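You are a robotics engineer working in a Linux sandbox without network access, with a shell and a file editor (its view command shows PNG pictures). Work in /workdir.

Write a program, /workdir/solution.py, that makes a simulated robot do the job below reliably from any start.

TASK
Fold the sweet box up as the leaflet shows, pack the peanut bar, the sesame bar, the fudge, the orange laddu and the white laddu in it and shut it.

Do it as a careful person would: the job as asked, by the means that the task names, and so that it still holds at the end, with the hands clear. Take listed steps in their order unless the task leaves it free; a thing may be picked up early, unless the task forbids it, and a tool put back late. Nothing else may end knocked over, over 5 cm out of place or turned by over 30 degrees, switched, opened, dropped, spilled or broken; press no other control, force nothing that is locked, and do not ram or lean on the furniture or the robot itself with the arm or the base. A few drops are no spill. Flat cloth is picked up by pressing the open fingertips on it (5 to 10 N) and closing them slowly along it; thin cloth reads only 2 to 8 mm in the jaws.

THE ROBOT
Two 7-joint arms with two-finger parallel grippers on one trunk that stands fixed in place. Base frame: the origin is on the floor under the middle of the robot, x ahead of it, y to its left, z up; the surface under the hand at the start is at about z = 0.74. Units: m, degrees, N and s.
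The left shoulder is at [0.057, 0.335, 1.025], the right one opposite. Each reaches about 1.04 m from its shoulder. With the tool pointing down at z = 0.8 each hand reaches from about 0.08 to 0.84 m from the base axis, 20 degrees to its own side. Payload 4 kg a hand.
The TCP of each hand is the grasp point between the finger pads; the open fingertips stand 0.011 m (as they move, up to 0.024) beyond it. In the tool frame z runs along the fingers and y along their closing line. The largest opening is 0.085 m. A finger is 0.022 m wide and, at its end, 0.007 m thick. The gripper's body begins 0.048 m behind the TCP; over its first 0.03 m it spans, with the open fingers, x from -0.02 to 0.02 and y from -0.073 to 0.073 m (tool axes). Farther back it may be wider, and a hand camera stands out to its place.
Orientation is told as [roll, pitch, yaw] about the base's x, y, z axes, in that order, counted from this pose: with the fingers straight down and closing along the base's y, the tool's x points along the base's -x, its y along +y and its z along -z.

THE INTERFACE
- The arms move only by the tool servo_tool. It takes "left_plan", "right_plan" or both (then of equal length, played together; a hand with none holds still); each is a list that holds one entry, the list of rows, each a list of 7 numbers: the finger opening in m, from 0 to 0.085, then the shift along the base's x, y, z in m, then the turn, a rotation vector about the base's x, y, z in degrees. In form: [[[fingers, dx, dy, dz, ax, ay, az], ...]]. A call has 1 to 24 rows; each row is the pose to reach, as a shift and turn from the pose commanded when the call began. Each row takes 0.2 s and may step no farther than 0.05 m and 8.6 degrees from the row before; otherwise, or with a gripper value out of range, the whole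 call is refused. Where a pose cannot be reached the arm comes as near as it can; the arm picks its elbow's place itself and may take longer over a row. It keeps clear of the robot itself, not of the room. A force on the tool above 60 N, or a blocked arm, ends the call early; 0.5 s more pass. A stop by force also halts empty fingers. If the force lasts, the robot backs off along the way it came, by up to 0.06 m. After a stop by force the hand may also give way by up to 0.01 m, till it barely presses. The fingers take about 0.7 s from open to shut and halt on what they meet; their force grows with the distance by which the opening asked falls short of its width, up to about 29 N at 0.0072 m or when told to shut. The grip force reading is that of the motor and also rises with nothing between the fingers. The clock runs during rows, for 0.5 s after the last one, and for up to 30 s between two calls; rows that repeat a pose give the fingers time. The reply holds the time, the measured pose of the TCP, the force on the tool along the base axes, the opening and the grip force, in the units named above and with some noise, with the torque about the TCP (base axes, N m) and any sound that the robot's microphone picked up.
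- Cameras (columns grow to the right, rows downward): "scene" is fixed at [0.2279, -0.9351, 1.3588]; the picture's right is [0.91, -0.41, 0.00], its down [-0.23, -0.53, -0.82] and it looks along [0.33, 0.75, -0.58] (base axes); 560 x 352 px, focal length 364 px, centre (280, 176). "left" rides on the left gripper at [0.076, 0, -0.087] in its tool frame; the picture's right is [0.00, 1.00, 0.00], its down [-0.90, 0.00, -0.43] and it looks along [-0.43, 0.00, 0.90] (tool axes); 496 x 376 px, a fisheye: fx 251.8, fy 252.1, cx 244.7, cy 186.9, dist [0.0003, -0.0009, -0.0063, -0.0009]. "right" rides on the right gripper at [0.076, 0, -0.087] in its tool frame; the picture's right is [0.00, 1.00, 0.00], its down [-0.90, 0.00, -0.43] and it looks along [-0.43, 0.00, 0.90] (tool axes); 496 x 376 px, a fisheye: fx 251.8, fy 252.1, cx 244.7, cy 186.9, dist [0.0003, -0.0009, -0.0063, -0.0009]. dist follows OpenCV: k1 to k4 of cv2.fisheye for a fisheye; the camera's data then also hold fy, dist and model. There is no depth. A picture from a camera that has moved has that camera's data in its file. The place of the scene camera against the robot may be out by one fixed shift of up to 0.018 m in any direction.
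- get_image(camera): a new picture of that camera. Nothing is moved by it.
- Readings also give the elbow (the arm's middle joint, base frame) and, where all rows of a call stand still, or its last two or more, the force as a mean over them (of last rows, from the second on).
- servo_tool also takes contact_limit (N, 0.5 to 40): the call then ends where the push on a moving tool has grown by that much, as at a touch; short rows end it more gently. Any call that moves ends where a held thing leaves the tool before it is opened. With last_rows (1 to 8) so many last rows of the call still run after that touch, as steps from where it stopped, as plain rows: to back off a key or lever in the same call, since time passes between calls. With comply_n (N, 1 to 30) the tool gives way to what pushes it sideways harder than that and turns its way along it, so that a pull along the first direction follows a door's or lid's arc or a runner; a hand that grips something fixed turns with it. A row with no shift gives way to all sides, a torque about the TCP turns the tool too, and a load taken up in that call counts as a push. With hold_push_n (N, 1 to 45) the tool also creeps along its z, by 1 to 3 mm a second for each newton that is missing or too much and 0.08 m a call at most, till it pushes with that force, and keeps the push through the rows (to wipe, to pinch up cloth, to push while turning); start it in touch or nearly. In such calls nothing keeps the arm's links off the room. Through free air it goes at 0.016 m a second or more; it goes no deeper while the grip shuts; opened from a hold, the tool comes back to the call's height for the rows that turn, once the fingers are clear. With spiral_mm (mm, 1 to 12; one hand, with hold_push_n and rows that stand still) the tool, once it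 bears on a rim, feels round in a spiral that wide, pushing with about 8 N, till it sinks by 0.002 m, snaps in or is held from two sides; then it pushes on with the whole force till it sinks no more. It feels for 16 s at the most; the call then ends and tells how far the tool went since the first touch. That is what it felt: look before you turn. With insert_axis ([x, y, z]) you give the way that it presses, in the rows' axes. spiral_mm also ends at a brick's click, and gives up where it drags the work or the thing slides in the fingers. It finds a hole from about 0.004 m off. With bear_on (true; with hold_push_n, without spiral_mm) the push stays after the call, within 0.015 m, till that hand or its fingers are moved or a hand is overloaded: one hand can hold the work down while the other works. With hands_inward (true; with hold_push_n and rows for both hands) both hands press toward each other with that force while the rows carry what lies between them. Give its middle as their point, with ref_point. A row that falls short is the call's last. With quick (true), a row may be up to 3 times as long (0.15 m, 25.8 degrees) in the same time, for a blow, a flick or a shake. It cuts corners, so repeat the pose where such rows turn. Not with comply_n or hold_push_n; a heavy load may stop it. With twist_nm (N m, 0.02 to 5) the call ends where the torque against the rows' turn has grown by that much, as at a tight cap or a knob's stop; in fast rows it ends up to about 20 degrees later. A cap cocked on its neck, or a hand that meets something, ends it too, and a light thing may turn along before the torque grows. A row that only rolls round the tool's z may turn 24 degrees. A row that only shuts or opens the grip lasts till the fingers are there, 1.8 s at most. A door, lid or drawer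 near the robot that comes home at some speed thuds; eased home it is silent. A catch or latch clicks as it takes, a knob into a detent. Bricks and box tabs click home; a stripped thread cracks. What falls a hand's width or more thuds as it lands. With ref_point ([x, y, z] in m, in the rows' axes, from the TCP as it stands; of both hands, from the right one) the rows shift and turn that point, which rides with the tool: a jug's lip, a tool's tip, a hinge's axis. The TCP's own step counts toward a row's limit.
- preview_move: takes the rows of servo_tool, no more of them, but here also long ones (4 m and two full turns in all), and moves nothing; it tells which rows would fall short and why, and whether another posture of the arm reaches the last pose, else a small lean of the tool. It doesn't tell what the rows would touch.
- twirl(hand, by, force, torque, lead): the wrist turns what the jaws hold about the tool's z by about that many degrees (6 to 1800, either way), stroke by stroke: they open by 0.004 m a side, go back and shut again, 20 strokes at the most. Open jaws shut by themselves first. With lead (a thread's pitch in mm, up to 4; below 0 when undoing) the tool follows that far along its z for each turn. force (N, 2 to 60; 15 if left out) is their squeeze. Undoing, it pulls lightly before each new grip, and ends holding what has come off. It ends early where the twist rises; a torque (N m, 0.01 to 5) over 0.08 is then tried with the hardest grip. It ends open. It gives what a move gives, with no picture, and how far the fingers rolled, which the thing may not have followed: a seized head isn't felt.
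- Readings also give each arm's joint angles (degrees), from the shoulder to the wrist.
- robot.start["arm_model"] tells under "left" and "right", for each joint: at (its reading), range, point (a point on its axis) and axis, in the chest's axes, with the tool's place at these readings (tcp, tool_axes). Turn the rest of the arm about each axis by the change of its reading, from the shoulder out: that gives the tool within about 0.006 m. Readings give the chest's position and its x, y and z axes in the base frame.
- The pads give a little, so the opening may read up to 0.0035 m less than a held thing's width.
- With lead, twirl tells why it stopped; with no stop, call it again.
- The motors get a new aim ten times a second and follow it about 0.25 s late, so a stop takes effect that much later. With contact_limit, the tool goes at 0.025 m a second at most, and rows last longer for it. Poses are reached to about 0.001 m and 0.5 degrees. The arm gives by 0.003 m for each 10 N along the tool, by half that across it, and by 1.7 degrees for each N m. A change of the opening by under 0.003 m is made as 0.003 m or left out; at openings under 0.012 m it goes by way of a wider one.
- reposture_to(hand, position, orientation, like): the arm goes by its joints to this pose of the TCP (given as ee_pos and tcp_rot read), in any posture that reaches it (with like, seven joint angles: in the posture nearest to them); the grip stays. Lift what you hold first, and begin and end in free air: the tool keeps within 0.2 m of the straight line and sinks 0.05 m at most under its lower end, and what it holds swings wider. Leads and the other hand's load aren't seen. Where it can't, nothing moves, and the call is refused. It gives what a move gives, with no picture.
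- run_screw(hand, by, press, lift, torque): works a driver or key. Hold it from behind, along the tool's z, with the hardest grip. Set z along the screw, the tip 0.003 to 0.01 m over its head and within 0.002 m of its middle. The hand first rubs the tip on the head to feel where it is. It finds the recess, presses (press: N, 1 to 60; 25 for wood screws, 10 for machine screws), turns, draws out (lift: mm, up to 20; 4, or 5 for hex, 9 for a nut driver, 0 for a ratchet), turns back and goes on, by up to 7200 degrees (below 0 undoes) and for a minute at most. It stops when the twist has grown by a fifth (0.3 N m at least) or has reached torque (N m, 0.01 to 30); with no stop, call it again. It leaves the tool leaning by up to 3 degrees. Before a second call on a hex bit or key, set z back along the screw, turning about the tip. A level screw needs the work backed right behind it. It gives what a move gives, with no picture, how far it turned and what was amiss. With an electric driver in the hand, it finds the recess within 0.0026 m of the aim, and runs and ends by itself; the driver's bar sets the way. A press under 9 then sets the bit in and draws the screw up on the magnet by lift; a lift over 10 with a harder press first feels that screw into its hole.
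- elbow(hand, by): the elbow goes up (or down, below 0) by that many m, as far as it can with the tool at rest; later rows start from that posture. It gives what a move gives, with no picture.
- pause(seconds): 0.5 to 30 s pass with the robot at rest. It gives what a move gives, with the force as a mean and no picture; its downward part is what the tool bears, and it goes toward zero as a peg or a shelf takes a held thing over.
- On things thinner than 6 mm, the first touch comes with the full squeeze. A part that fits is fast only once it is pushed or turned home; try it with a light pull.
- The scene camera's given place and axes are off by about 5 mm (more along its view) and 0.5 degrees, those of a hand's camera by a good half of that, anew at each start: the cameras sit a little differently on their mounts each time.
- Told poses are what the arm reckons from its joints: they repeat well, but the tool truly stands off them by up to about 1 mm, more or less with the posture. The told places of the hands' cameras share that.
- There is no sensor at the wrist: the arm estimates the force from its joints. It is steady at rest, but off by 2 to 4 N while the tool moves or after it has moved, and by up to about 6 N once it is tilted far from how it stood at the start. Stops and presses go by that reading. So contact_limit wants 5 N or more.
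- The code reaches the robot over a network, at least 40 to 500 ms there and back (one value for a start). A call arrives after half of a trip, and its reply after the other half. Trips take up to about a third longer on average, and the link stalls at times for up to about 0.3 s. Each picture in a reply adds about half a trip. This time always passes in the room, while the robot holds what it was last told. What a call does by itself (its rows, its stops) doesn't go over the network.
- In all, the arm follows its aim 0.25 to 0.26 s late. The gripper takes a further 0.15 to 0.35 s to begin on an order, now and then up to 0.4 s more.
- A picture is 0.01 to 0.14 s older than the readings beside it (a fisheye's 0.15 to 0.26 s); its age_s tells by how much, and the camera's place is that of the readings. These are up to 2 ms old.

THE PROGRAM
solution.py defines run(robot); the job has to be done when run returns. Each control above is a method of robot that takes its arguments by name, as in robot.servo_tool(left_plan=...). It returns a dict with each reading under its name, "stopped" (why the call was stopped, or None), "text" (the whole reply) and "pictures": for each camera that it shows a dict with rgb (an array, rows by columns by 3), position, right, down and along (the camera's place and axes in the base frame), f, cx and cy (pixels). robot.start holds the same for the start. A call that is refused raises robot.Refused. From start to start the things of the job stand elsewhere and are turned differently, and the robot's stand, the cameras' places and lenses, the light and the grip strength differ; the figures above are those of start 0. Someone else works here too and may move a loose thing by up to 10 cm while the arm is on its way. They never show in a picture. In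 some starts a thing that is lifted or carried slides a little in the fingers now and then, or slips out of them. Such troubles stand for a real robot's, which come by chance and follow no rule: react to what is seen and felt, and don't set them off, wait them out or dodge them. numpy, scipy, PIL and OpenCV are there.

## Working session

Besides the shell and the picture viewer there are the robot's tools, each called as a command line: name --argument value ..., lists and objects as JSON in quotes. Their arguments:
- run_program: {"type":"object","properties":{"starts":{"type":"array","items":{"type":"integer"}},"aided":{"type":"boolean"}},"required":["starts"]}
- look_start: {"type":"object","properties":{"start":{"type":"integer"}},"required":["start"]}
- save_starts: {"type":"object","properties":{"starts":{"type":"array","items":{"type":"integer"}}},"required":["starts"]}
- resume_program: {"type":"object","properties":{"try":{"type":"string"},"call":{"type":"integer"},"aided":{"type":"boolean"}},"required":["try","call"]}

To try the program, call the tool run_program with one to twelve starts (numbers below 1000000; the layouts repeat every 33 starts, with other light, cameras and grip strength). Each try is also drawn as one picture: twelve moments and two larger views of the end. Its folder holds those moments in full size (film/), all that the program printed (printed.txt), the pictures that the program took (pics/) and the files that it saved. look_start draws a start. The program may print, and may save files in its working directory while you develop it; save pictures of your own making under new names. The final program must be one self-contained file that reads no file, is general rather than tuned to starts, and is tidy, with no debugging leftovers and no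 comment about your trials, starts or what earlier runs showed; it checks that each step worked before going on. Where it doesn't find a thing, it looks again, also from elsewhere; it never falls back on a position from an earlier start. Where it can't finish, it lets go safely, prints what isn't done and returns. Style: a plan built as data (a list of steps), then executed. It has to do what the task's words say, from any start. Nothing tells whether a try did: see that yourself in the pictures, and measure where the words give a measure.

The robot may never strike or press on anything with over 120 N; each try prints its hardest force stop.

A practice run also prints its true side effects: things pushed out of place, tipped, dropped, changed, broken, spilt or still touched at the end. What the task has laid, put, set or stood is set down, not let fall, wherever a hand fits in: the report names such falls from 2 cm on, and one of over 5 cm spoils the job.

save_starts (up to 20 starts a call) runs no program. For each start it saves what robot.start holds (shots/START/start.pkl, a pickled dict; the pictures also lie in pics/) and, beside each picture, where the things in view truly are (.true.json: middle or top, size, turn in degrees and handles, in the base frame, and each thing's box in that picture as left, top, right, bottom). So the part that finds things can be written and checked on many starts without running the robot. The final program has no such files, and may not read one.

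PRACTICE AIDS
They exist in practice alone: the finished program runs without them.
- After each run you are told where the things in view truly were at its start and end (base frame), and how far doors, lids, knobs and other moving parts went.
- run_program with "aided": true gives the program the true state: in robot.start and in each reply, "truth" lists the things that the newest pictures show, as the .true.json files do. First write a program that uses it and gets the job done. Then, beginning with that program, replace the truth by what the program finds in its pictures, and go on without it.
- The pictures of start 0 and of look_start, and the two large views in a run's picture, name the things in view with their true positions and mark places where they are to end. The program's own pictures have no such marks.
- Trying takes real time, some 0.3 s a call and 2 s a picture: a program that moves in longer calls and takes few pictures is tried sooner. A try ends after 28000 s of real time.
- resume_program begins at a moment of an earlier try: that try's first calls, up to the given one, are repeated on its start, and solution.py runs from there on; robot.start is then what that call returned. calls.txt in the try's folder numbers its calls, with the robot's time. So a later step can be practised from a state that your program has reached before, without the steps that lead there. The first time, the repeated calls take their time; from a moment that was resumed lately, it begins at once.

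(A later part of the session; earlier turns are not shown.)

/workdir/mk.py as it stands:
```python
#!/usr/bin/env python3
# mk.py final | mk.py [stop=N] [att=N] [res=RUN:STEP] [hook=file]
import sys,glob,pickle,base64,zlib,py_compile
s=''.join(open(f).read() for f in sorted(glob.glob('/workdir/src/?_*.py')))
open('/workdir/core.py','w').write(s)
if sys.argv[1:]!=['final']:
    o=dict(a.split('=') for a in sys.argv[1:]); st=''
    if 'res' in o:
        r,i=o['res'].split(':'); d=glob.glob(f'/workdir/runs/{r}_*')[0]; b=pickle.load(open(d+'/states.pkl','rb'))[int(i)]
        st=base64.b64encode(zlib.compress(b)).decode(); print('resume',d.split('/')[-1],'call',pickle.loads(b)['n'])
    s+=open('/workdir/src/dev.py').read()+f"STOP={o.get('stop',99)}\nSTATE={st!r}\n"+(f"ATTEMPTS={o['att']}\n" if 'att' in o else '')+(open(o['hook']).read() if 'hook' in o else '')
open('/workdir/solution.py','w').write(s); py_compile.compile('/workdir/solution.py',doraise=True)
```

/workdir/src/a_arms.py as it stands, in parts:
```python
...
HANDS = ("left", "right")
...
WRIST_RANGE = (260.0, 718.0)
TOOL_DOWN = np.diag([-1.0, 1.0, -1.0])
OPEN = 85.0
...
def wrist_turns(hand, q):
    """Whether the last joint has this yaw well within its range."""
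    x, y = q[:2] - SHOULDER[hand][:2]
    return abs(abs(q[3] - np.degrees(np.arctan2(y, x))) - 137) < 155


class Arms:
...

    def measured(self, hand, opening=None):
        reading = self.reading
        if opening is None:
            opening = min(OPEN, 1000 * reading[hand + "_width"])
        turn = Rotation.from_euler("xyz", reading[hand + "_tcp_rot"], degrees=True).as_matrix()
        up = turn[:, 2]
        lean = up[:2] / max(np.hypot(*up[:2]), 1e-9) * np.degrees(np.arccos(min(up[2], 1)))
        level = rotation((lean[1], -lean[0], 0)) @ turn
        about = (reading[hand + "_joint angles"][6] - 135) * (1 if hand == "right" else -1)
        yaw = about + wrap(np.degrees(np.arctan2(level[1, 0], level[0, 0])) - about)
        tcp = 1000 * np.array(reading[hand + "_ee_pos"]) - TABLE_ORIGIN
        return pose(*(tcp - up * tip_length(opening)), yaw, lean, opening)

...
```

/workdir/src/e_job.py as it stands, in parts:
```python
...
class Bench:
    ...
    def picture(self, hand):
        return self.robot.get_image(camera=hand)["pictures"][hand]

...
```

```bash
cd /workdir && cat src/f_pack.py src/dev.py; cat lg; cat show.py
```

```text
class Job(Folder):
    """The steps that survey the table, lay the work out and pack the sweets."""

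    def __init__(self, robot):
        super().__init__(robot)
        self.sweets = {}
        self.packed = []
        self.bare = None
        self.table_edge = None
        self.work_place = None

    def calibrate(self):
        """Finds the blank, and takes both cameras' errors from views of it from all round."""
        pictures = {hand: [self.picture(hand)] for hand in HANDS}

        def views():
            self.gain = {hand: colour_gain(hand, pictures[hand]) for hand in HANDS}
            return [View(hand, picture, self.gain[hand], self.errors[hand])
                    for hand in HANDS for picture in pictures[hand]]

        self.box.search(views())
        spots = {}
        for hand, y in (("left", 130), ("right", -220)):
            away = self.box.to_table(pose(0, y, 0))[:2] - SHOULDER[hand][:2]
            spots[hand] = SHOULDER[hand][:2] + away * min(1, 650 / np.linalg.norm(away))
        spots["right"][1] = min(spots["right"][1], spots["left"][1] - 300)
        for yaw, z in ((0, 90), (90, 210), (180, 80)):
            self.travel(z, left=pose(*spots["left"], z, yaw, opening=OPEN),
                        right=pose(*spots["right"], z, -yaw, opening=OPEN))
            for hand in HANDS:
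                pictures[hand].append(self.picture(hand))
        seen = views()
        self.box.search(seen)
        self.box.fit(seen, (25, 12), {})
        _, share = self.box.fit(seen, (10, 6, 3, 2), {}, self.errors)
        require(share > 0.6, "the blank isn't to be seen")

    def find_sweets(self):
        """Looks the table over until all sweets that aren't packed are found. Returns the views."""
        wanted = [name for name in SWEETS if name not in self.packed]
        views, found = [], []
        for x, y in ((540, 190), (730, 190), (540, 20), (560, 350), (780, 320), (700, 0), (450, 150)):
            self.travel(left=eye_over(x, y, 340, 180))
            views.append(self.view("left"))
            found += [seen for name in wanted for seen in sightings(views[-1], name, (x + 60, y), 270)
                      if seen[2][0] > self.table_edge and not self.is_packed_sweet(seen[2])]
            self.sweets = sort_out(found)
            if len(views) > 1 and len(self.sweets) == len(wanted):
                return views
        raise Trouble("not found: " + ", ".join(name for name in wanted if name not in self.sweets))

    def is_packed_sweet(self, place):
        spot = tuple(self.box.local(place[:2]))
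        return any(cv2.pointPolygonTest(np.float32(footprint(name, np.array(SWEETS[name].slot))), spot, True) > -8
                   for name in self.packed)

    def survey(self):
        """Finds the table's near edge, the sweets and the bare wood between them."""
        self.travel(left=eye_over(540, 190, 340, 180), right=eye_over(420, -300, 340, -180))
        views = [self.view(hand) for hand in HANDS]

        def seen(layer):
            return np.max([sample(layer(view) * view.clear, view.project(grid(MAP_XS, MAP_YS, 0)))
                           for view in views], axis=0) > 0.5

        wood = seen(lambda view: view.wood)
        other = seen(lambda view: 1 - view.card) & ~wood
        balance = (other.astype(int) - wood)[MAP_XS < 620][:, MAP_YS < 350].sum(axis=1)
        self.table_edge = MAP_XS[np.argmax(np.cumsum(balance))]
        views += self.find_sweets()
        self.bare = cv2.medianBlur(seen(lambda view: view.wood).astype(np.uint8), 5)
        x = np.clip(self.table_edge + 115, 530, 590)
        rightmost = SHOULDER["left"][1] - 60 - np.sqrt(712 ** 2 - (x - SHOULDER["left"][0]) ** 2)
        places = [np.array([x, y, 0]) for y in sweep(-200, rightmost, 10)]
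        self.work_place = min(places, key=lambda place: len(self.in_the_way(place)))

    def way_to(self, goal):
        """The blank's places as it slides to the goal, turning about its middle."""
        middle = np.array([0, -80])
        start, end = (np.r_[placed(middle, place), place[2]] for place in (self.box.place, goal))
        count = int(np.max(np.abs(end - start) / (12, 12, 3))) + 2
        return [np.r_[placed(-middle, place), place[2]] for place in np.linspace(start, end, count)]

    def distance_to_work(self, goal):
        """A map of the distance to where the blank will slide and be folded."""
        free = np.ones(self.bare.shape, np.uint8)
        for place, margin in [(place, 1) for place in self.way_to(goal)[1:]] + [(goal, 10)]:
            for panel in PANELS.values():
                corners = np.int32(np.round((placed(panel.outline, place) - (MAP_XS[0], MAP_YS[0]))[:, ::-1] / 4))
                cv2.fillPoly(free, [corners], 0)
                cv2.polylines(free, [corners], True, 0, margin)
        return 4 * cv2.distanceTransform(free, cv2.DIST_L2, 5)

    def in_the_way(self, goal):
        distance = self.distance_to_work(goal)
        return [name for name, place in self.sweets.items() if np.min(sample(
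            distance, (top_points(name, place)[None, :, 1::-1] - (MAP_YS[0], MAP_XS[0])) / 4, 99)) < 1]

    def free_spots(self, name, allowed):
        """Spots of bare table for a sweet, the nearest first."""
        radius = np.linalg.norm(footprint(name, np.zeros(3)), axis=1).max()
        spots = grid(MAP_XS, MAP_YS, 0)[..., :2]
        room = np.minimum(4 * cv2.distanceTransform(self.bare, cv2.DIST_L2, 5), allowed)
        for other, place in self.sweets.items():
            if other != name:
                room = np.minimum(room, np.linalg.norm(spots - place[:2], axis=2) - SWEETS[other].length / 2)
        room[np.linalg.norm(spots - SHOULDER["left"][:2], axis=2) > 690] = 0
        cost = np.linalg.norm(spots - self.sweets[name][:2], axis=2) + 8 * np.maximum(radius + 30 - room, 0)
        usable = room > radius + 8
        require(usable.any(), f"there is no room for the {name}")
        return spots[usable][np.argsort(cost[usable])]

    def set_aside(self, name, allowed):
        self.find_again(name)
        spot = self.free_spots(name, allowed)[0]
        radial = np.degrees(np.arctan2(*(spot - SHOULDER["left"][:2])[::-1]))
        grasp = self.choose_grasp(name, [np.r_[spot, radial + turn] for turn in (0, 45, 90, 135)], 0)
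        require(grasp, f"the fingers don't get at the {name}")
        self.carry(name, grasp, 42)

    def make_room(self):
        for _ in SWEETS:
            for name in self.in_the_way(self.work_place)[:1]:
                self.set_aside(name, self.distance_to_work(self.work_place))

    def lay_straight(self):
        """Slides the blank to the work place under both hands' fingertips."""
        for _ in range(5):
            presses = {"left": pose(0, 60, 9, 112, (-12, 30)), "right": pose(0, -230, 3, -225)}
            for hand, q in presses.items():
                q[0] = np.clip(self.table_edge + 45 - self.box.to_table(q)[0], 0, 70)
            self.over(**{hand: at_height(q, TRAVEL_Z) for hand, q in presses.items()})
            self.look(*HANDS)
            if np.all(np.abs(self.box.place - self.work_place) < (7, 7, 2.5)):
                return
            self.go(**{hand: [shifted(q, z=8)] for hand, q in presses.items()})
            self.go(6, **{hand: [shifted(q, z=-7)] for hand, q in presses.items()})
            way = [Box(place) for place in self.way_to(self.work_place)]
            self.move(20, **{hand: [box.to_table(shifted(q, z=-7)) for box in way] for hand, q in presses.items()})
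            self.box.place = self.work_place.copy()
            self.over(**{hand: at_height(q, TRAVEL_Z) for hand, q in presses.items()})
            views = [self.view(hand) for hand in HANDS]
            self.box.search(views)
            self.fits(views, {})
        raise Trouble("the blank doesn't slide into place")

    def draw_near(self):
        """Takes the tray by its front wall and draws it toward the sweets, where both hands reach the lid."""
        self.over(left=astride_front(93.3, 75, 35))
        self.look(*HANDS)
        tops = np.concatenate([top_points(name, place) for name, place in self.sweets.items()])
        ahead = tops[np.abs(tops[:, 0] - self.work_place[0]) < 115, 1]
        self.go(25, left=[astride_front(93.3, 25, 35)] + [astride_front(93.3, 25, 7)] * 4)
        require(7.5 < self.tip("left")[6] < 12, "the front wall isn't between the fingers")
        self.box.place = np.array([self.work_place[0], np.min(ahead - 140, initial=-100), 0])
        self.go(15, left=[astride_front(93.3, 25, 7)])
        self.go(25, left=[astride_front(93.3, 25, 35)] * 3 + [astride_front(93.3, TRAVEL_Z, 35)] * 2)
        self.look(*HANDS)

    def find_again(self, name):
        """Looks at a sweet from close above, following it if it has been moved."""
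        for _ in range(4):
            last = self.sweets[name]
            away = last[:2] - SHOULDER["left"][:2]
            yaw = 180 + np.degrees(np.arctan2(away[1], away[0]))
            eyes = [eye_over(*(last[:2] + short * heading(yaw)), 200, yaw, tilt)
                    for short, tilt in ((-25, 10), (0, 25), (20, 35), (50, 45), (120, 45))]
            self.travel(left=next((q for q in eyes if reaches("left", q)), eyes[-1]))
            others = [(1.0, other, place) for other, place in self.sweets.items() if other != name]
            found = [seen for seen in sightings(self.view("left"), name, last, 130) if not self.is_packed_sweet(seen[2])]
            place = sort_out(others + found).get(name)
            if place is None:
                self.find_sweets()
                continue
            self.sweets[name] = place
            if np.linalg.norm((place - last)[:2]) < 25:
                return
        raise Trouble(f"the {name} isn't to be seen")

    def choose_grasp(self, name, goals, floor):
        """The best poses in which the left hand takes a sweet and sets it down at one of the goals."""
        sweet, place = SWEETS[name], self.sweets[name]
        obstacles = np.concatenate(
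            [self.box.folded(RIM_PANEL, np.c_[RIM_POINT, np.full(len(RIM_POINT), CARD)])]
            + [top_points(other, at) for other, at in self.sweets.items() if other != name])
        toward = SHOULDER["left"][:2] - place[:2]
        low = 10 if sweet.shape == "ball" else 6
        options = []
        for turn, tilt, sway, spare in itertools.product(
                range(0, 360, SYMMETRY[sweet.shape]), sweep(-45, 45, 15), (0, 10), (20, 10)):
            yaw, z = (place[2] + 90 + turn + 15) % 360 - 15, low + FINGER_HALF_WIDTH * abs(sin(tilt))
            across = heading(yaw + 90) * np.sign(toward @ heading(yaw + 90))
            pick = pose(*place[:2], z + sway / 4, yaw, tilt * heading(yaw) + sway * across, sweet.width + spare)
            if not (wrist_turns("left", pick) and reaches("left", pick, shifted(pick, z=70))):
                continue
            room = min(room_around(pick, obstacles), 12)
            for goal, flip in itertools.product(goals, (90, 270)):
                end = (goal[2] + flip + 15) % 360 - 15
                put = pose(*goal[:2], pick[2] + floor, end, tilt * heading(end), sweet.width + 7)
                if room > 3 and wrist_turns("left", put) and reaches("left", put, shifted(put, z=70)):
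                    cost = (abs(tilt) + 5 * sway - spare - 6 * room
                            + 0.08 * (abs(yaw - self.arms.aim["left"][3]) + abs(end - yaw)))
                    options.append((cost, Grasp(pick, put, goal)))
        options.sort(key=lambda option: option[0])
        return next((grasp for _, grasp in options if room_around(grasp.put, obstacles) > 3), None)

    def carry(self, name, grasp, lift):
        """Picks a sweet up, carries it low and sets it down."""
        pick, put, goal = grasp
        width = SWEETS[name].width
        grip = width - 4
        self.travel(left=shifted(pick, z=36))
        require(not self.arms.move({"left": [pick]}, 12, contact_limit=8), f"the fingers came down on the {name}")
        self.move(left=[shifted(pick, opening=grip)] * 3)
        require(self.arms.grip_force("left") > 1.5, f"the {name} isn't between the fingers")
        path = [shifted(q, z=z, opening=grip) for q, z in ((pick, lift), (put, lift), (put, 36))]
        require(not self.arms.move({"left": path}, 35, carrying=True), f"the {name} slipped out")
        self.arms.move({"left": [shifted(put, z=0.5, opening=grip)]}, 12, carrying=True, contact_limit=8)
        down = shifted(self.arms.aim["left"], opening=put[6])
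        self.move(25, left=[down] * 3 + [at_height(down, TRAVEL_Z)])
        self.sweets[name] = goal

    def pack(self, name):
        """Lays a sweet in its place in the box; one that lies awkwardly is first set down nearer."""
        self.over(left=eye_over(10, 40, 200, 160, 15))
        self.look(*HANDS)
        x, y, yaw = SWEETS[name].slot
        goals = [np.r_[placed(np.array([x, y]), self.box.place), yaw + self.box.place[2]]]
        self.find_again(name)
        grasp = self.choose_grasp(name, goals, CARD)
        if not grasp:
            self.set_aside(name, self.distance_to_work(self.box.place) + 60)
            self.find_again(name)
            grasp = self.choose_grasp(name, goals, CARD)
        require(grasp, f"the fingers don't get at the {name}")
        self.carry(name, grasp, 64)
        self.packed.append(name)
        del self.sweets[name]


Step = namedtuple("Step", "what action arguments", defaults=[()])
PLAN = [
    Step("find the blank", Job.calibrate),
    Step("find the sweets", Job.survey),
    Step("clear the work place", Job.make_room),
    Step("lay the blank straight", Job.lay_straight),
    Step("fold the near side up", Job.raise_panel, ("near side", 160, 78)),
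    Step("fold the far side up", Job.raise_panel, ("far side", 160, 78)),
    Step("turn the near front ear in", Job.turn_ear, ("near front ear", RIGHT_ON_FLOOR, 180, (0, 10), 135, 50)),
    Step("turn the far front ear in", Job.turn_ear, ("far front ear", RIGHT_ON_FLOOR, 180, (-9, 12), 135, 50)),
    Step("fold the front wall up", Job.raise_front),
    Step("roll the inner wall in", Job.roll_in),
    Step("press the tabs home", Job.seat_tabs),
    Step("draw the tray nearer", Job.draw_near),
    Step("turn the near back ear in", Job.turn_ear, ("near back ear", LEFT_ON_FLOOR, -180, (0, -10), 180, 82)),
    Step("turn the far back ear in", Job.turn_ear, ("far back ear", LEFT_ON_FLOOR, -180, (0, -10), 180, 82)),
    Step("crease the near wing", Job.raise_panel, ("near wing", 172, 85)),
    Step("crease the far wing", Job.raise_panel, ("far wing", 172, 85)),
    Step("crease the flap", Job.raise_panel, ("flap", 108, 38)),
    Step("fold the back wall up", Job.raise_back),
    *(Step("pack the " + name, Job.pack, (name,)) for name in SWEETS),
    Step("shut the lid", Job.shut_lid),
]
ATTEMPTS = 4


def carry_out(job, step):
    """Tries a step until its checks pass, letting go and looking anew in between."""
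    for attempt in range(ATTEMPTS):
        try:
            if attempt and job.gain:
                job.find_box()
            step.action(job, *step.arguments)
            return True
        except (Trouble, job.robot.Refused) as trouble:
            print(f"{step.what}: {trouble}")
            job.let_go()
    return False


def run(robot):
    job = Job(robot)
    for number, step in enumerate(PLAN):
        if not carry_out(job, step):
            print("Not done: " + "; ".join(rest.what for rest in PLAN[number:]))
            return
    print("The box is folded, packed and shut.")


# ======================= development harness (not part of the final file)
import pickle,base64,zlib,sys,time,traceback
TN={'front wall':'front wall','wall top':'wall top','inner wall':'inner wall','back wall':'back wall','lid':'lid','flap':'lid flap'}
for e_,t_ in (('near','right'),('far','left')): TN.update({e_+' side':t_+' side',e_+' front ear':t_+' front ear',e_+' back ear':t_+' back ear',e_+' wing':t_+' lid wing'})
def ab(n): return {'far wing':'fwi','near wing':'nwi'}.get(n) or ''.join(w[0] for w in n.split())
def trueplace(T):
    K={'front wall':(0,96.6),'back wall':(0,-96.6),'left side':(91.5,0),'right side':(-91.5,0)}; A=[];B=[]
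    for t in T:
        if t['name']=='sweet box': A.append((0,0)); B.append(t['centre'][:2])
        elif t['name'][10:] in K: A.append(K[t['name'][10:]]); B.append(t['pivot'][:2])
    if len(A)<2: return None
    a=np.array(A)@[1,1j]; b=np.array(B)@[1,1j]*1000; r=np.sum((b-b.mean())*np.conj(a-a.mean())); r/=abs(r); o=b.mean()-r*a.mean()
    return np.array([o.real,o.imag,np.degrees(np.angle(r))])
class Spy:
    def __init__(s,robot): s.r=robot; s.start=robot.start; s.Refused=robot.Refused; s.n=0; s.log=open('log.txt','w'); s.pics=[]; s.last=robot.start; s.job=None
    def p(s,*a): print(*a,file=s.log,flush=True)
    def servo_tool(s,**k):
        r=s.last=s.r.servo_tool(**k); s.n+=1; j=s.job; j.arms.reading=r
        f=sys._getframe(1)
        while f.f_code.co_name in ('move','go','travel','over'): f=f.f_back
        o=f"  {s.n} {f.f_code.co_name}:{f.f_lineno-f.f_code.co_firstlineno} t{r['t']:.0f}"
        for h in HANDS:
            if h+'_plan' in k: q=j.tip(h); o+=f" {h[0].upper()} {q[0]:.1f} {q[1]:.1f} {q[2]:.1f}|{q[3]:.0f} {q[4]:.0f} {q[5]:.0f} w{q[6]:.1f}"+(f" g{j.arms.grip_force(h):.0f}" if j.arms.grip_force(h)>1 else '')
            F=j.felt(h)
            if np.abs(F).max()>2.5: o+=f" f{h[0]}("+' '.join(f'{x:.0f}' for x in F)+')'
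        s.p(o)
        for l in r['text'].split('\n'):
            if not l.startswith(('t:','left_','right_','chest','stops so')) and 'joints allow' not in l: s.p(f'!! {s.n}',l[:170])
        return r
    def get_image(s,camera):
        r=s.last=s.r.get_image(camera=camera); s.n+=1; j=s.job
        s.pics.append(dict(n=s.n,hand=camera,pic=r['pictures'][camera],truth=r.get('truth'),place=j.box.place.copy(),angle=dict(j.box.angle),step=s.step)); return r
def run(robot):
    spy=Spy(robot); job=spy.job=Job(spy); first=0; states={}
    HOLDS=[None,LEFT_ON_FLOOR,RIGHT_ON_FLOOR,LEFT_ON_LID]
    if STATE:
        S=pickle.loads(zlib.decompress(base64.b64decode(STATE))); spy.n=S.pop('n'); w=S.pop('what'); first=[p.what for p in PLAN].index(w)
        job.box.place=S.pop('place'); job.box.angle=S.pop('angle'); job.arms.aim=S.pop('aim'); job.arms.clicks=S.pop('clicks'); job.holding=HOLDS[S.pop('hold')]; job.__dict__.update(S)
    fit=Box.fit
    def logfit(b,views,reach,doubt,errors=None):
        r=fit(b,views,reach,doubt,errors)
        if reach[-1]<=3:
            T=spy.last.get('truth') or []; tp=trueplace(T); A={t['name'][10:]:t['now'] for t in T if 'now' in t}
            o=f" V{spy.n} {r[0]} {r[1]:.2f} at {b.place.round(1)}"+(f" err {(b.place-tp).round(1)}" if tp is not None else '')
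            for n in CREASES:
                a=b.angle[n]; t=A.get(TN[n])
                if abs(a-shown.get(n,0))>2.5 or (t is not None and abs(a-t)>4): o+=f" {ab(n)}={a:.0f}"+(f"/{t:.0f}" if t is not None else ''); shown[n]=a
            spy.p(re.sub(' +',' ',o))
            if errors: spy.p(' V cal',*[e.round(1).tolist() for e in errors.values()])
        return r
    shown={}; Box.fit=logfit
    so=sort_out
    def logsort(found):
        P=so(found); T={t['name']:t for t in spy.last.get('truth') or []}; o=f' S{spy.n}'
        for sc,n,p in found:
            if P.get(n) is p and sc<1: o+=f" {n.split()[0]} {sc:.2f} "+(f"e{(p[:2]-np.array(T[n]['centre'][:2])*1000).round().tolist()}" if n in T else str(p.round().tolist()))
        spy.p(o.replace('.0,',',').replace('.0]',']')); return P
    globals()['sort_out']=logsort
    globals()['print']=lambda *a,**k:(__builtins__['print'] if isinstance(__builtins__,dict) else __builtins__.print)(*(a if k else ('XX',spy.n)+a),**(k or dict(file=spy.log,flush=True)))
    lg=job.let_go
    def let_go(): spy.get_image('scene'); return lg() if ATTEMPTS>1 else None
    job.let_go=let_go
    try:
        for i,step in list(enumerate(PLAN))[first:]:
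            S={k:v for k,v in job.__dict__.items() if k not in ('robot','arms','box','holding','let_go')}
            S.update(n=spy.n,what=step.what,place=job.box.place,angle=job.box.angle,aim=job.arms.aim,clicks=job.arms.clicks,hold=[h is job.holding for h in HOLDS].index(True))
            states[i]=pickle.dumps(S); spy.step=i
            spy.p(f"== {i} {step.what} (call {spy.n}, t {spy.last['t']:.0f})"+(f" edge {job.table_edge} work {job.work_place}" if i==2 else ''))
            if i==STOP: HOOK(job,spy); break
            if not carry_out(job,step): spy.p('XX FAILED'); break
        else: spy.p(f"== DONE t {spy.last['t']:.0f}")
    except Exception: spy.p('XX',traceback.format_exc()[-900:])
    finally:
        pickle.dump(states,open('states.pkl','wb')); pickle.dump(dict(pics=spy.pics,gain=job.gain,errors=job.errors),open('out.pkl','wb'))
def HOOK(job,spy): pass
#!/bin/bash
date; n=${1:-1}; for d in $(ls -d /workdir/runs/* | tail -$n); do echo "## $d"; cat $d/log.txt | sed 's/ [a-z]*=-\?0\b//g; s/-0\b\([ )]\)/0\1/g'; done
import sys,glob,cv2,numpy as np
# show.py run(or -) pattern-or-indices scale cols [crop x0 y0 x1 y1]
r=sorted(glob.glob('runs/*'))[-1] if sys.argv[1]=='-' else glob.glob(f'runs/{sys.argv[1]}*')[0]
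fs=[f for f in sorted(glob.glob(r+'/pics/*.png')) if '/000_' not in f]
sel=sys.argv[2]
if sel=='all': pass
elif sel[0].isalpha(): fs=[f for f in fs if sel in f.split('/')[-1]]
elif ':' in sel: fs=eval(f'fs[{sel}]')
else: fs=[fs[int(i)] for i in sel.split(',')]
s=float(sys.argv[3]); c=int(sys.argv[4])
ims=[]
for f in fs:
    im=cv2.imread(f)
    if len(sys.argv)>5:
        x0,y0,x1,y1=map(int,sys.argv[5:9]); im=im[y0:y1,x0:x1]
    im=cv2.resize(im,None,fx=s,fy=s,interpolation=cv2.INTER_CUBIC if s>1 else cv2.INTER_AREA); cv2.putText(im,f.split('/')[-1][:-4],(3,14),0,0.5,(0,0,255),1); ims.append(im)
H=max(i.shape[0] for i in ims); W=max(i.shape[1] for i in ims)
M=np.zeros((H*((len(ims)+c-1)//c),W*c,3),np.uint8)
for k,i in enumerate(ims): M[k//c*H:k//c*H+i.shape[0],k%c*W:k%c*W+i.shape[1]]=i
cv2.imwrite('tmp/m.png',M)
```

```bash
cd /workdir && python3 -c "
import pickle,numpy as np
for s in range(33):
    d=pickle.load(open(f'shots/{s}/start.pkl','rb'))
    print(s,*[' '.join(f'{x:.0f}' for x in d[h+'_joint angles'])+' | '+' '.join(f'{x*1000:.0f}' for x in d[h+'_ee_pos'])+' r%.0f ||'%d[h+'_tcp_rot'][2] for h in ('left','right')],np.round(d['chest position'],3).tolist())
m=d['arm_model']['left']
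print(m if not isinstance(m,dict) else {k:v for k,v in m.items()})
"
```

```text
0 -32 51 -79 79 49 88 137 | 555 291 983 r-0 || -13 32 -51 81 25 79 142 | 509 -191 1018 r0 || [-0.0, -0.0, 1.025]
1 -1 18 -37 86 11 80 144 | 434 151 1061 r0 || -20 30 -55 83 25 80 144 | 498 -219 1028 r0 || [-0.0, 0.0, 1.025]
2 24 24 41 84 -16 78 -162 | 520 350 1027 r0 || 1 33 -38 74 20 79 142 | 526 -136 1012 r-0 || [-0.0, -0.0, 1.025]
3 -10 34 -49 82 26 76 139 | 514 174 994 r-0 || -24 34 -61 88 30 76 139 | 494 -226 993 r0 || [-0.0, -0.0, 1.025]
4 16 22 39 92 -15 72 -154 | 490 416 1001 r0 || 23 24 -16 76 6 81 141 | 454 -69 1051 r0 || [0.0, 0.0, 1.025]
5 -0 22 -43 81 15 82 138 | 443 123 1064 r0 || -26 27 -54 89 22 76 149 | 481 -252 1020 r0 || [-0.0, -0.0, 1.025]
6 -1 29 -36 74 17 82 146 | 518 163 1042 r-0 || -31 22 -72 89 21 85 138 | 413 -201 1082 r0 || [0.0, 0.0, 1.025]
7 3 20 -34 85 11 79 143 | 439 138 1053 r0 || -20 32 -56 86 27 76 141 | 499 -216 1001 r0 || [-0.0, -0.0, 1.025]
8 6 32 -29 76 16 76 145 | 526 136 998 r0 || -42 37 -84 89 36 87 137 | 464 -284 1042 r0 || [-0.0, 0.0, 1.025]
9 -43 26 -72 87 25 85 150 | 455 297 1071 r0 || -11 32 -47 82 24 76 142 | 511 -186 1002 r0 || [-0.0, -0.0, 1.025]
10 -9 26 -38 83 16 76 150 | 501 210 1021 r0 || -37 37 -80 88 37 85 136 | 475 -266 1034 r0 || [-0.0, -0.0, 1.025]
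11 -11 20 -32 82 11 81 159 | 485 244 1061 r0 || -29 42 -62 81 37 79 146 | 552 -297 976 r0 || [-0.0, 0.0, 1.025]
12 -39 28 -69 90 26 80 148 | 461 288 1040 r0 || 12 21 -27 78 10 83 142 | 448 -106 1072 r0 || [-0.0, 0.0, 1.024]
13 6 19 -30 83 9 81 144 | 440 135 1066 r-0 || -26 30 -61 87 27 78 143 | 488 -240 1020 r0 || [0.0, 0.0, 1.025]
14 -16 26 -43 89 18 73 151 | 489 236 1005 r0 || 3 35 -35 78 20 73 141 | 527 -130 972 r0 || [0.0, -0.0, 1.025]
15 -10 28 -38 88 18 70 149 | 500 214 985 r-0 || -11 18 -47 85 13 83 143 | 428 -169 1079 r-0 || [0.0, -0.0, 1.025]
16 2 18 -33 86 10 79 144 | 436 146 1055 r0 || -36 39 -64 85 35 78 150 | 531 -334 984 r0 || [-0.0, 0.0, 1.025]
17 -39 28 -66 94 26 76 148 | 460 290 1018 r0 || -6 19 -44 84 13 83 142 | 433 -155 1077 r0 || [0.0, 0.0, 1.025]
18 -34 39 -68 80 36 84 147 | 532 308 1014 r0 || -11 18 -47 86 13 82 143 | 428 -170 1076 r0 || [0.0, -0.0, 1.025]
19 134 -47 81 94 46 94 127 | 461 287 1032 r0 || 12 21 -25 79 9 83 142 | 447 -109 1070 r0 || [-0.0, 0.0, 1.025]
20 3 35 -35 78 20 73 141 | 528 130 975 r0 || -37 39 -64 86 35 77 151 | 527 -339 981 r0 || [0.0, 0.0, 1.025]
21 -25 36 -50 80 28 76 154 | 552 299 982 r0 || 9 35 -30 74 17 75 142 | 534 -106 980 r0 || [-0.0, 0.0, 1.025]
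22 -45 29 -75 92 28 81 147 | 452 302 1040 r0 || -2 20 -40 87 13 78 141 | 437 -143 1047 r0 || [0.0, 0.0, 1.025]
23 1 30 -28 84 14 70 149 | 515 172 978 r-0 || -44 34 -84 87 34 89 140 | 457 -294 1065 r-0 || [-0.0, -0.0, 1.025]
24 -32 39 -57 82 33 76 154 | 547 332 976 r-0 || 22 24 -17 78 7 78 141 | 454 -70 1038 r0 || [-0.0, -0.0, 1.025]
25 -37 32 -70 81 30 87 149 | 496 304 1062 r0 || -1 20 -40 81 13 84 141 | 439 -136 1080 r0 || [-0.0, 0.0, 1.025]
26 -8 29 -39 85 18 73 148 | 506 198 997 r-0 || -23 34 -59 90 30 73 140 | 494 -228 980 r-0 || [-0.0, -0.0, 1.025]
27 -8 33 -45 82 24 74 141 | 515 172 989 r0 || -14 31 -50 84 24 76 143 | 505 -200 1003 r0 || [-0.0, 0.0, 1.025]
28 24 26 54 77 -21 87 -152 | 516 404 1075 r-0 || 5 23 -35 85 13 77 139 | 445 -116 1035 r0 || [-0.0, 0.0, 1.025]
29 -16 33 -52 86 26 74 141 | 505 202 987 r-0 || -24 32 -61 85 28 79 141 | 494 -227 1018 r0 || [-0.0, -0.0, 1.025]
30 -42 26 -73 86 25 86 150 | 456 296 1078 r0 || -7 19 -44 88 13 78 142 | 431 -160 1054 r0 || [-0.0, 0.0, 1.025]
31 -24 40 -66 82 37 81 138 | 527 235 993 r-0 || -28 34 -57 88 30 74 147 | 513 -274 981 r0 || [0.0, -0.0, 1.025]
32 -23 38 -70 84 36 83 133 | 501 209 1012 r0 || -5 31 -41 79 20 77 144 | 517 -168 1007 r0 || [-0.0, 0.0, 1.025]
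{'at': [-23.4, 38.3, -69.71, 83.83, 35.91, 82.55, 133.3], 'range': [[-175.0, 175.0], [-126.0, 126.0], [-175.0, 175.0], [2.0, 145.0], [-175.0, 175.0], [-117.0, 117.0], [-175.0, 175.0]], 'point': [[0.06, 0.33, -0.1284], [0.0579, 0.3349, 0.0], [0.175, 0.3926, 0.1651], [0.2912, 0.4405, 0.3339], [0.4295, 0.2861, 0.3107], [0.5014, 0.2095, 0.297], [0.5013, 0.2094, 0.1295]], 'axis': [[0.0, 0.0, -1.0], [-0.3972, 0.9177, 0.0], [0.5687, 0.2462, 0.7848], [0.5378, 0.6106, -0.5813], [0.6799, -0.7218, -0.1293], [0.728, 0.6856, 0.0004], [0.0005, 0.0001, -1.0]], 'slides': [False, False, False, False, False, False, False], 'tcp': [0.5014, 0.2094, -0.0125], 'tool_axes': [[-1.0, 0.0003, -0.0005], [0.0003, 1.0, 0.0001], [0.0005, 0.0001, -1.0]]}
```

```bash
cd /workdir && python3 - <<'E'
import re
p='src/a_arms.py'; s=open(p).read()
s=s.replace("abs(abs(q[3] - np.degrees(np.arctan2(y, x))) - 137) < 155","abs(abs(q[3] - np.degrees(np.arctan2(y, x))) - 155) < 147")
s=s.replace("TOOL_DOWN =","ELBOW_OUT = [-30, 36, -66, 84, 33, 80, 144]\nTOOL_DOWN =",1)
s=s.replace('''    def measured(self, hand, opening=None):''','''    def get_ready(self):
        """Brings both arms into a posture that leaves their joints room for the whole job."""
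        for hand, y in zip(HANDS, (0.25, -0.25)):
            if np.max(np.abs(np.subtract(self.reading[hand + "_joint angles"], ELBOW_OUT))) > 65:
                self.reading = self.robot.reposture_to(hand=hand, position=[0.5, y, 1.02],
                                                       orientation=[0, 0, 0], like=ELBOW_OUT)
                self.aim[hand] = self.measured(hand)

    def measured(self, hand, opening=None):''',1)
open(p,'w').write(s)
p='src/f_pack.py'; s=open(p).read()
s=s.replace('''        pictures = {hand: [self.picture(hand)] for hand in HANDS}
''','''        self.arms.get_ready()
        pictures = {hand: [self.picture(hand)] for hand in HANDS}
''',1)
open(p,'w').write(s)
p='src/dev.py'; s=open(p).read()
s=s.replace("    def get_image(s,camera):","""    def reposture_to(s,**k):
        r=s.last=s.r.reposture_to(**k); s.n+=1; s.p('!! reposture',r[k['hand']+'_joint angles'],r['stopped']); return r
    def get_image(s,camera):""",1)
s=s.replace("""        s.p(o)
""","""            J=np.array(r[h+'_joint angles']); lim=np.abs(J-(0,0,0,73.5,0,0,0))>np.array([175,126,175,71.5,175,117,175])-4
            if h+'_plan' in k and lim.any(): s.p(f'!J {s.n}',h,J.round())
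        s.p(o)
""",1)
open(p,'w').write(s)
E
./mk.py att=1 stop=4; nproc
```

```text
2
```

run_program --starts '[0,2,19]' --aided true

```text
start 0: the program ran to its end; ended at 12 s after 11 calls; force stops 0; side effects: none; picture: runs/033_start0/film.png
truly, at the start (base frame, m): sweet box middle [0.576, -0.261, 0.741], turned -168.0 degrees; peanut bar middle [0.748, 0.195, 0.75], turned -121.0 degrees; sweet box inside top [0.576, -0.262, 0.743], turned -168.0 degrees; sesame bar middle [0.549, 0.277, 0.75], turned 161.0 degrees; fudge middle [0.521, 0.137, 0.751], turned 123.0 degrees; orange laddu middle [0.523, 0.026, 0.756], turned -5.0 degrees; white laddu middle [0.687, 0.113, 0.756], turned 163.0 degrees; sweet box front wall middle [0.551, -0.141, 0.741], turned to -0.0 degrees (shut 90.0, open 0.0); sweet box right front ear middle [0.437, -0.165, 0.741], turned to -0.0 degrees (shut 90.0, open 0.0); sweet box wall top middle [0.545, -0.113, 0.741], turned to -0.0 degrees (shut 90.0, open 0.0); sweet box right side middle [0.461, -0.285, 0.741], turned to 0.0 degrees (shut 90.0, open 0.0); sweet box inner wall middle [0.539, -0.085, 0.741], turned to 0.0 degrees (shut 90.0, open 0.0); sweet box left front ear middle [0.666, -0.117, 0.741], turned to -0.0 degrees (shut 90.0, open 0.0); sweet box left side middle [0.691, -0.237, 0.741], turned to 0.0 degrees (shut 90.0, open 0.0); sweet box back wall middle [0.601, -0.38, 0.741], turned to -0.0 degrees (shut 90.0, open 0.0); sweet box right back ear middle [0.486, -0.404, 0.741], turned to 0.0 degrees (shut 90.0, open 0.0)
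truly, at the end (base frame, m): sweet box middle [0.576, -0.261, 0.741], turned -168.0 degrees; peanut bar middle [0.748, 0.195, 0.75], turned -121.0 degrees; sweet box inside top [0.576, -0.262, 0.743], turned -168.0 degrees; sesame bar middle [0.549, 0.277, 0.75], turned 161.0 degrees; fudge middle [0.521, 0.137, 0.751], turned 123.0 degrees; orange laddu middle [0.523, 0.026, 0.756], turned -5.0 degrees; white laddu middle [0.687, 0.113, 0.756], turned 163.0 degrees; sweet box wall top middle [0.545, -0.113, 0.741], turned to -0.0 degrees (shut 90.0, open 0.0); sweet box lid middle [0.625, -0.495, 0.741], turned to 0.0 degrees (shut 90.0, open 0.0); sweet box front wall middle [0.551, -0.141, 0.741], turned to -0.0 degrees (shut 90.0, open 0.0); sweet box inner wall middle [0.539, -0.085, 0.741], turned to 0.0 degrees (shut 90.0, open 0.0); sweet box back wall middle [0.601, -0.38, 0.741], turned to -0.0 degrees (shut 90.0, open 0.0); sweet box right front ear middle [0.437, -0.165, 0.741], turned to -0.0 degrees (shut 90.0, open 0.0); sweet box right lid wing middle [0.521, -0.52, 0.741], turned to 0.0 degrees (shut 90.0, open 0.0); sweet box left lid wing middle [0.731, -0.476, 0.741], turned to 0.0 degrees (shut 90.0, open 0.0); sweet box lid flap middle [0.648, -0.605, 0.741], turned to 0.0 degrees (shut 90.0, open 0.0)
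truly, parts that move: sweet box front wall turns from 90 (shut) to 0 (open) degrees: -0 at the start, -0 to -0 on the way, -0 at the end; sweet box right front ear turns from 90 (shut) to 0 (open) degrees: -0 at the start, -0 to -0 on the way, -0 at the end; sweet box wall top turns from 90 (shut) to 0 (open) degrees: -0 at the start, -0 to -0 on the way, -0 at the end; sweet box right side turns from 90 (shut) to 0 (open) degrees: 0 at the start, 0 to 0 on the way, 0 at the end; sweet box inner wall turns from 90 (shut) to 0 (open) degrees: 0 at the start, 0 to 0 on the way, 0 at the end; sweet box left front ear turns from 90 (shut) to 0 (open) degrees: -0 at the start, -0 to -0 on the way, -0 at the end; sweet box left side turns from 90 (shut) to 0 (open) degrees: 0 at the start, 0 to 0 on the way, 0 at the end; sweet box back wall turns from 90 (shut) to 0 (open) degrees: -0 at the start, -0 to -0 on the way, -0 at the end

start 2: the program ran to its end; ended at 32 s after 12 calls; force stops 0; side effects: none; picture: runs/033_start2/film.png
truly, at the start (base frame, m): sweet box middle [0.699, 0.042, 0.741], turned 146.0 degrees; peanut bar middle [0.701, 0.398, 0.75], turned 28.0 degrees; sweet box inside top [0.698, 0.04, 0.743], turned 146.0 degrees; sesame bar middle [0.572, 0.317, 0.75], turned 32.0 degrees; fudge middle [0.706, 0.286, 0.751], turned 118.0 degrees; orange laddu middle [0.493, -0.027, 0.756], turned 18.0 degrees; white laddu middle [0.469, 0.102, 0.756], turned 9.0 degrees; sweet box lid middle [0.565, -0.157, 0.741], turned to 0.0 degrees (shut 90.0, open 0.0); sweet box right lid wing middle [0.475, -0.1, 0.741], turned to 0.0 degrees (shut 90.0, open 0.0); sweet box lid flap middle [0.502, -0.25, 0.741], turned to 0.0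 degrees (shut 90.0, open 0.0); sweet box back wall middle [0.631, -0.06, 0.741], turned to -0.0 degrees (shut 90.0, open 0.0); sweet box right back ear middle [0.534, 0.006, 0.741], turned to 0.0 degrees (shut 90.0, open 0.0); sweet box left lid wing middle [0.652, -0.219, 0.741], turned to 0.0 degrees (shut 90.0, open 0.0); sweet box left back ear middle [0.728, -0.125, 0.741], turned to 0.0 degrees (shut 90.0, open 0.0); sweet box right front ear middle [0.671, 0.209, 0.741], turned to -0.0 degrees (shut 90.0, open 0.0); sweet box right side middle [0.602, 0.107, 0.741], turned to 0.0 degrees (shut 90.0, open 0.0)
truly, at the end (base frame, m): sweet box middle [0.699, 0.042, 0.741], turned 146.0 degrees; peanut bar middle [0.701, 0.398, 0.75], turned 28.0 degrees; sweet box inside top [0.698, 0.04, 0.743], turned 146.0 degrees; sesame bar middle [0.572, 0.317, 0.75], turned 32.0 degrees; fudge middle [0.706, 0.286, 0.751], turned 118.0 degrees; orange laddu middle [0.493, -0.027, 0.756], turned 18.0 degrees; white laddu middle [0.469, 0.102, 0.756], turned 9.0 degrees; sweet box lid middle [0.565, -0.157, 0.741], turned to 0.0 degrees (shut 90.0, open 0.0); sweet box right front ear middle [0.671, 0.209, 0.741], turned to -0.0 degrees (shut 90.0, open 0.0); sweet box front wall middle [0.768, 0.143, 0.741], turned to -0.0 degrees (shut 90.0, open 0.0); sweet box wall top middle [0.784, 0.167, 0.741], turned to -0.0 degrees (shut 90.0, open 0.0); sweet box back wall middle [0.631, -0.06, 0.741], turned to -0.0 degrees (shut 90.0, open 0.0); sweet box right side middle [0.602, 0.107, 0.741], turned to 0.0 degrees (shut 90.0, open 0.0); sweet box left lid wing middle [0.652, -0.219, 0.741], turned to 0.0 degrees (shut 90.0, open 0.0); sweet box right lid wing middle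 [0.475, -0.1, 0.741], turned to 0.0 degrees (shut 90.0, open 0.0); sweet box inner wall middle [0.8, 0.191, 0.741], turned to 0.0 degrees (shut 90.0, open 0.0)
truly, parts that move: sweet box lid turns from 90 (shut) to 0 (open) degrees: 0 at the start, 0 to 0 on the way, 0 at the end; sweet box right lid wing turns from 90 (shut) to 0 (open) degrees: 0 at the start, 0 to 0 on the way, 0 at the end; sweet box lid flap turns from 90 (shut) to 0 (open) degrees: 0 at the start, 0 to 0 on the way, 0 at the end; sweet box back wall turns from 90 (shut) to 0 (open) degrees: -0 at the start, -0 to -0 on the way, -0 at the end; sweet box right back ear turns from 90 (shut) to 0 (open) degrees: 0 at the start, 0 to 0 on the way, 0 at the end; sweet box left lid wing turns from 90 (shut) to 0 (open) degrees: 0 at the start, 0 to 0 on the way, 0 at the end; sweet box left back ear turns from 90 (shut) to 0 (open) degrees: 0 at the start, 0 to 0 on the way, 0 at the end; sweet box right front ear turns from 90 (shut) to 0 (open) degrees: -0 at the start, -0 to -0 on the way, -0 at the end

start 19: the program ran to its end; ended at 19 s after 12 calls; force stops 0; side effects: none; picture: runs/033_start19/film.png
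truly, at the start (base frame, m): sweet box middle [0.613, -0.16, 0.741], turned 179.0 degrees; peanut bar middle [0.688, 0.139, 0.75], turned -86.0 degrees; sweet box inside top [0.613, -0.162, 0.743], turned 179.0 degrees; sesame bar middle [0.655, 0.297, 0.75], turned -92.0 degrees; fudge middle [0.493, 0.278, 0.751], turned 94.0 degrees; orange laddu middle [0.519, 0.138, 0.756], turned 178.0 degrees; white laddu middle [0.795, 0.105, 0.756], turned 117.0 degrees; sweet box right side middle [0.496, -0.158, 0.741], turned to 0.0 degrees (shut 90.0, open 0.0); sweet box right front ear middle [0.498, -0.036, 0.741], turned to -0.0 degrees (shut 90.0, open 0.0); sweet box right back ear middle [0.495, -0.28, 0.741], turned to 0.0 degrees (shut 90.0, open 0.0); sweet box front wall middle [0.615, -0.038, 0.741], turned to -0.0 degrees (shut 90.0, open 0.0); sweet box wall top middle [0.615, -0.009, 0.741], turned to -0.0 degrees (shut 90.0, open 0.0); sweet box inner wall middle [0.616, 0.02, 0.741], turned to 0.0 degrees (shut 90.0, open 0.0); sweet box back wall middle [0.612, -0.282, 0.741], turned to -0.0 degrees (shut 90.0, open 0.0); sweet box left side middle [0.73, -0.162, 0.741], turned to 0.0 degrees (shut 90.0, open 0.0); sweet box left front ear middle [0.732, -0.039, 0.741], turned to -0.0 degrees (shut 90.0, open 0.0)
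truly, at the end (base frame, m): sweet box middle [0.613, -0.16, 0.741], turned 179.0 degrees; peanut bar middle [0.688, 0.139, 0.75], turned -86.0 degrees; sweet box inside top [0.613, -0.162, 0.743], turned 179.0 degrees; sesame bar middle [0.655, 0.297, 0.75], turned -92.0 degrees; fudge middle [0.493, 0.278, 0.751], turned 94.0 degrees; orange laddu middle [0.519, 0.138, 0.756], turned 178.0 degrees; white laddu middle [0.795, 0.105, 0.756], turned 117.0 degrees; sweet box front wall middle [0.615, -0.038, 0.741], turned to -0.0 degrees (shut 90.0, open 0.0); sweet box wall top middle [0.615, -0.009, 0.741], turned to -0.0 degrees (shut 90.0, open 0.0); sweet box lid middle [0.61, -0.399, 0.741], turned to 0.0 degrees (shut 90.0, open 0.0); sweet box inner wall middle [0.616, 0.02, 0.741], turned to 0.0 degrees (shut 90.0, open 0.0); sweet box back wall middle [0.612, -0.282, 0.741], turned to -0.0 degrees (shut 90.0, open 0.0); sweet box left lid wing middle [0.717, -0.404, 0.741], turned to 0.0 degrees (shut 90.0, open 0.0); sweet box right front ear middle [0.498, -0.036, 0.741], turned to -0.0 degrees (shut 90.0, open 0.0); sweet box right lid wing middle [0.503, -0.401, 0.741], turned to 0.0 degrees (shut 90.0, open 0.0); sweet box left front ear middle [0.732, -0.039, 0.741], turned to -0.0 degrees (shut 90.0, open 0.0)
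truly, parts that move: sweet box right side turns from 90 (shut) to 0 (open) degrees: 0 at the start, 0 to 0 on the way, 0 at the end; sweet box right front ear turns from 90 (shut) to 0 (open) degrees: -0 at the start, -0 to -0 on the way, -0 at the end; sweet box right back ear turns from 90 (shut) to 0 (open) degrees: 0 at the start, 0 to 0 on the way, 0 at the end; sweet box front wall turns from 90 (shut) to 0 (open) degrees: -0 at the start, -0 to -0 on the way, -0 at the end; sweet box wall top turns from 90 (shut) to 0 (open) degrees: -0 at the start, -0 to -0 on the way, -0 at the end; sweet box inner wall turns from 90 (shut) to 0 (open) degrees: 0 at the start, 0 to 0 on the way, 0 at the end; sweet box back wall turns from 90 (shut) to 0 (open) degrees: -0 at the start, -0 to -0 on the way, -0 at the end; sweet box left side turns from 90 (shut) to 0 (open) degrees: 0 at the start, 0 to 0 on the way, 0 at the end
```

```bash
cd /workdir && ./lg 3
```

```text
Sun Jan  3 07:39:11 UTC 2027
## /workdir/runs/033_start0
== 0 find the blank (call 0, t 0)
  3 calibrate:17 t4 L -10.7 146.1 89.9|-12 0 0 w85.0 R -0.6 -220.1 90.3|-12 0 0 w85.0
  6 calibrate:17 t8 L -10.7 145.4 210.3|78 0 0 w85.0 R 0.2 -219.6 210.0|-102 0 0 w85.0
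  9 calibrate:17 t12 L -10.9 146.2 80.4|168 0 0 w85.0 R -0.3 -219.8 80.1|-192 0 0 w85.0
 V11 1218 0.90 at [ 576.2 -260.3 11.7] err [ 0.2 0.4 -0.2]
 V cal [-2.1, 1.8, 4.1, -0.1, -0.2, 0.2, 0.1, -0.0] [-1.6, 2.2, -0.4, 0.2, -0.2, -0.1, -0.8, 0.5]
XX Traceback (most recent call last):
  File "solution.py", line 1393, in run
    spy.p(f"== {i} {step.what} (call {spy.n}, t {spy.last['t']:.0f})"+(f" edge {job.table_edge} work {job.work_place}" if i==2 else ''))
                                                 ~~~~~~~~^^^^^
KeyError: 't'

## /workdir/runs/033_start19
== 0 find the blank (call 0, t 0)
!! reposture [-27.9, 34.2, -65.3, 84.7, 31.3, 81.2, 141.4] None
  4 calibrate:17 t12 L -7.0 133.8 89.8|0 0 0 w85.0 R 0.3 -220.4 90.3|0 0 0 w85.0
  7 calibrate:17 t16 L -6.6 133.9 210.4|90 0 0 w85.0 R -0.3 -220.1 210.0|-90 0 0 w85.0
  10 calibrate:17 t19 L -6.4 134.3 80.4|180 0 0 w85.0 R -0.0 -220.4 80.0|-180 0 0 w85.0
 V12 1429 0.93 at [ 612.9 -159. -0.7] err [-0.1 1. -0.1]
 V cal [1.0, -2.2, -4.3, 0.2, -0.1, -0.1, -0.3, 0.2] [-2.6, -1.0, 5.4, 0.0, -0.2, 0.0, -0.8, 0.4]
XX Traceback (most recent call last):
  File "solution.py", line 1393, in run
    spy.p(f"== {i} {step.what} (call {spy.n}, t {spy.last['t']:.0f})"+(f" edge {job.table_edge} work {job.work_place}" if i==2 else ''))
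                                                 ~~~~~~~~^^^^^
KeyError: 't'

## /workdir/runs/033_start2
== 0 find the blank (call 0, t 0)
!! reposture [-28.1, 34.2, -65.3, 84.8, 31.1, 80.9, 141.6] None
  4 calibrate:17 t21 L -75.7 104.6 89.7|33 0 0 w85.0 R -0.2 -219.9 89.5|33 0 0 w85.0
  7 calibrate:17 t26 L -75.1 104.3 210.5|123 0 0 w85.0 R -0.1 -219.5 210.3|-57 0 0 w85.0
  10 calibrate:17 t31 L -75.8 104.6 79.9|213 0 0 w85.0 fl(-3 -1 0) R -0.3 -220.0 80.4|-147 0 0 w85.0
 V12 1428 0.90 at [700.1 42.4 -34.1] err [ 1.2 0.5 -0.1]
 V cal [2.6, -0.5, -3.9, 0.3, -0.5, 0.2, 0.0, 0.4] [0.7, 5.6, 3.4, -0.2, -0.1, -0.0, -0.1, 0.4]
XX Traceback (most recent call last):
  File "solution.py", line 1393, in run
    spy.p(f"== {i} {step.what} (call {spy.n}, t {spy.last['t']:.0f})"+(f" edge {job.table_edge} work {job.work_place}" if i==2 else ''))
                                                 ~~~~~~~~^^^^^
KeyError: 't'
```

```bash
cd /workdir && sed -i "s/spy.last\['t'\]/job.arms.reading['t']/g" src/dev.py && ./mk.py att=1
```

```text
(no output)
```

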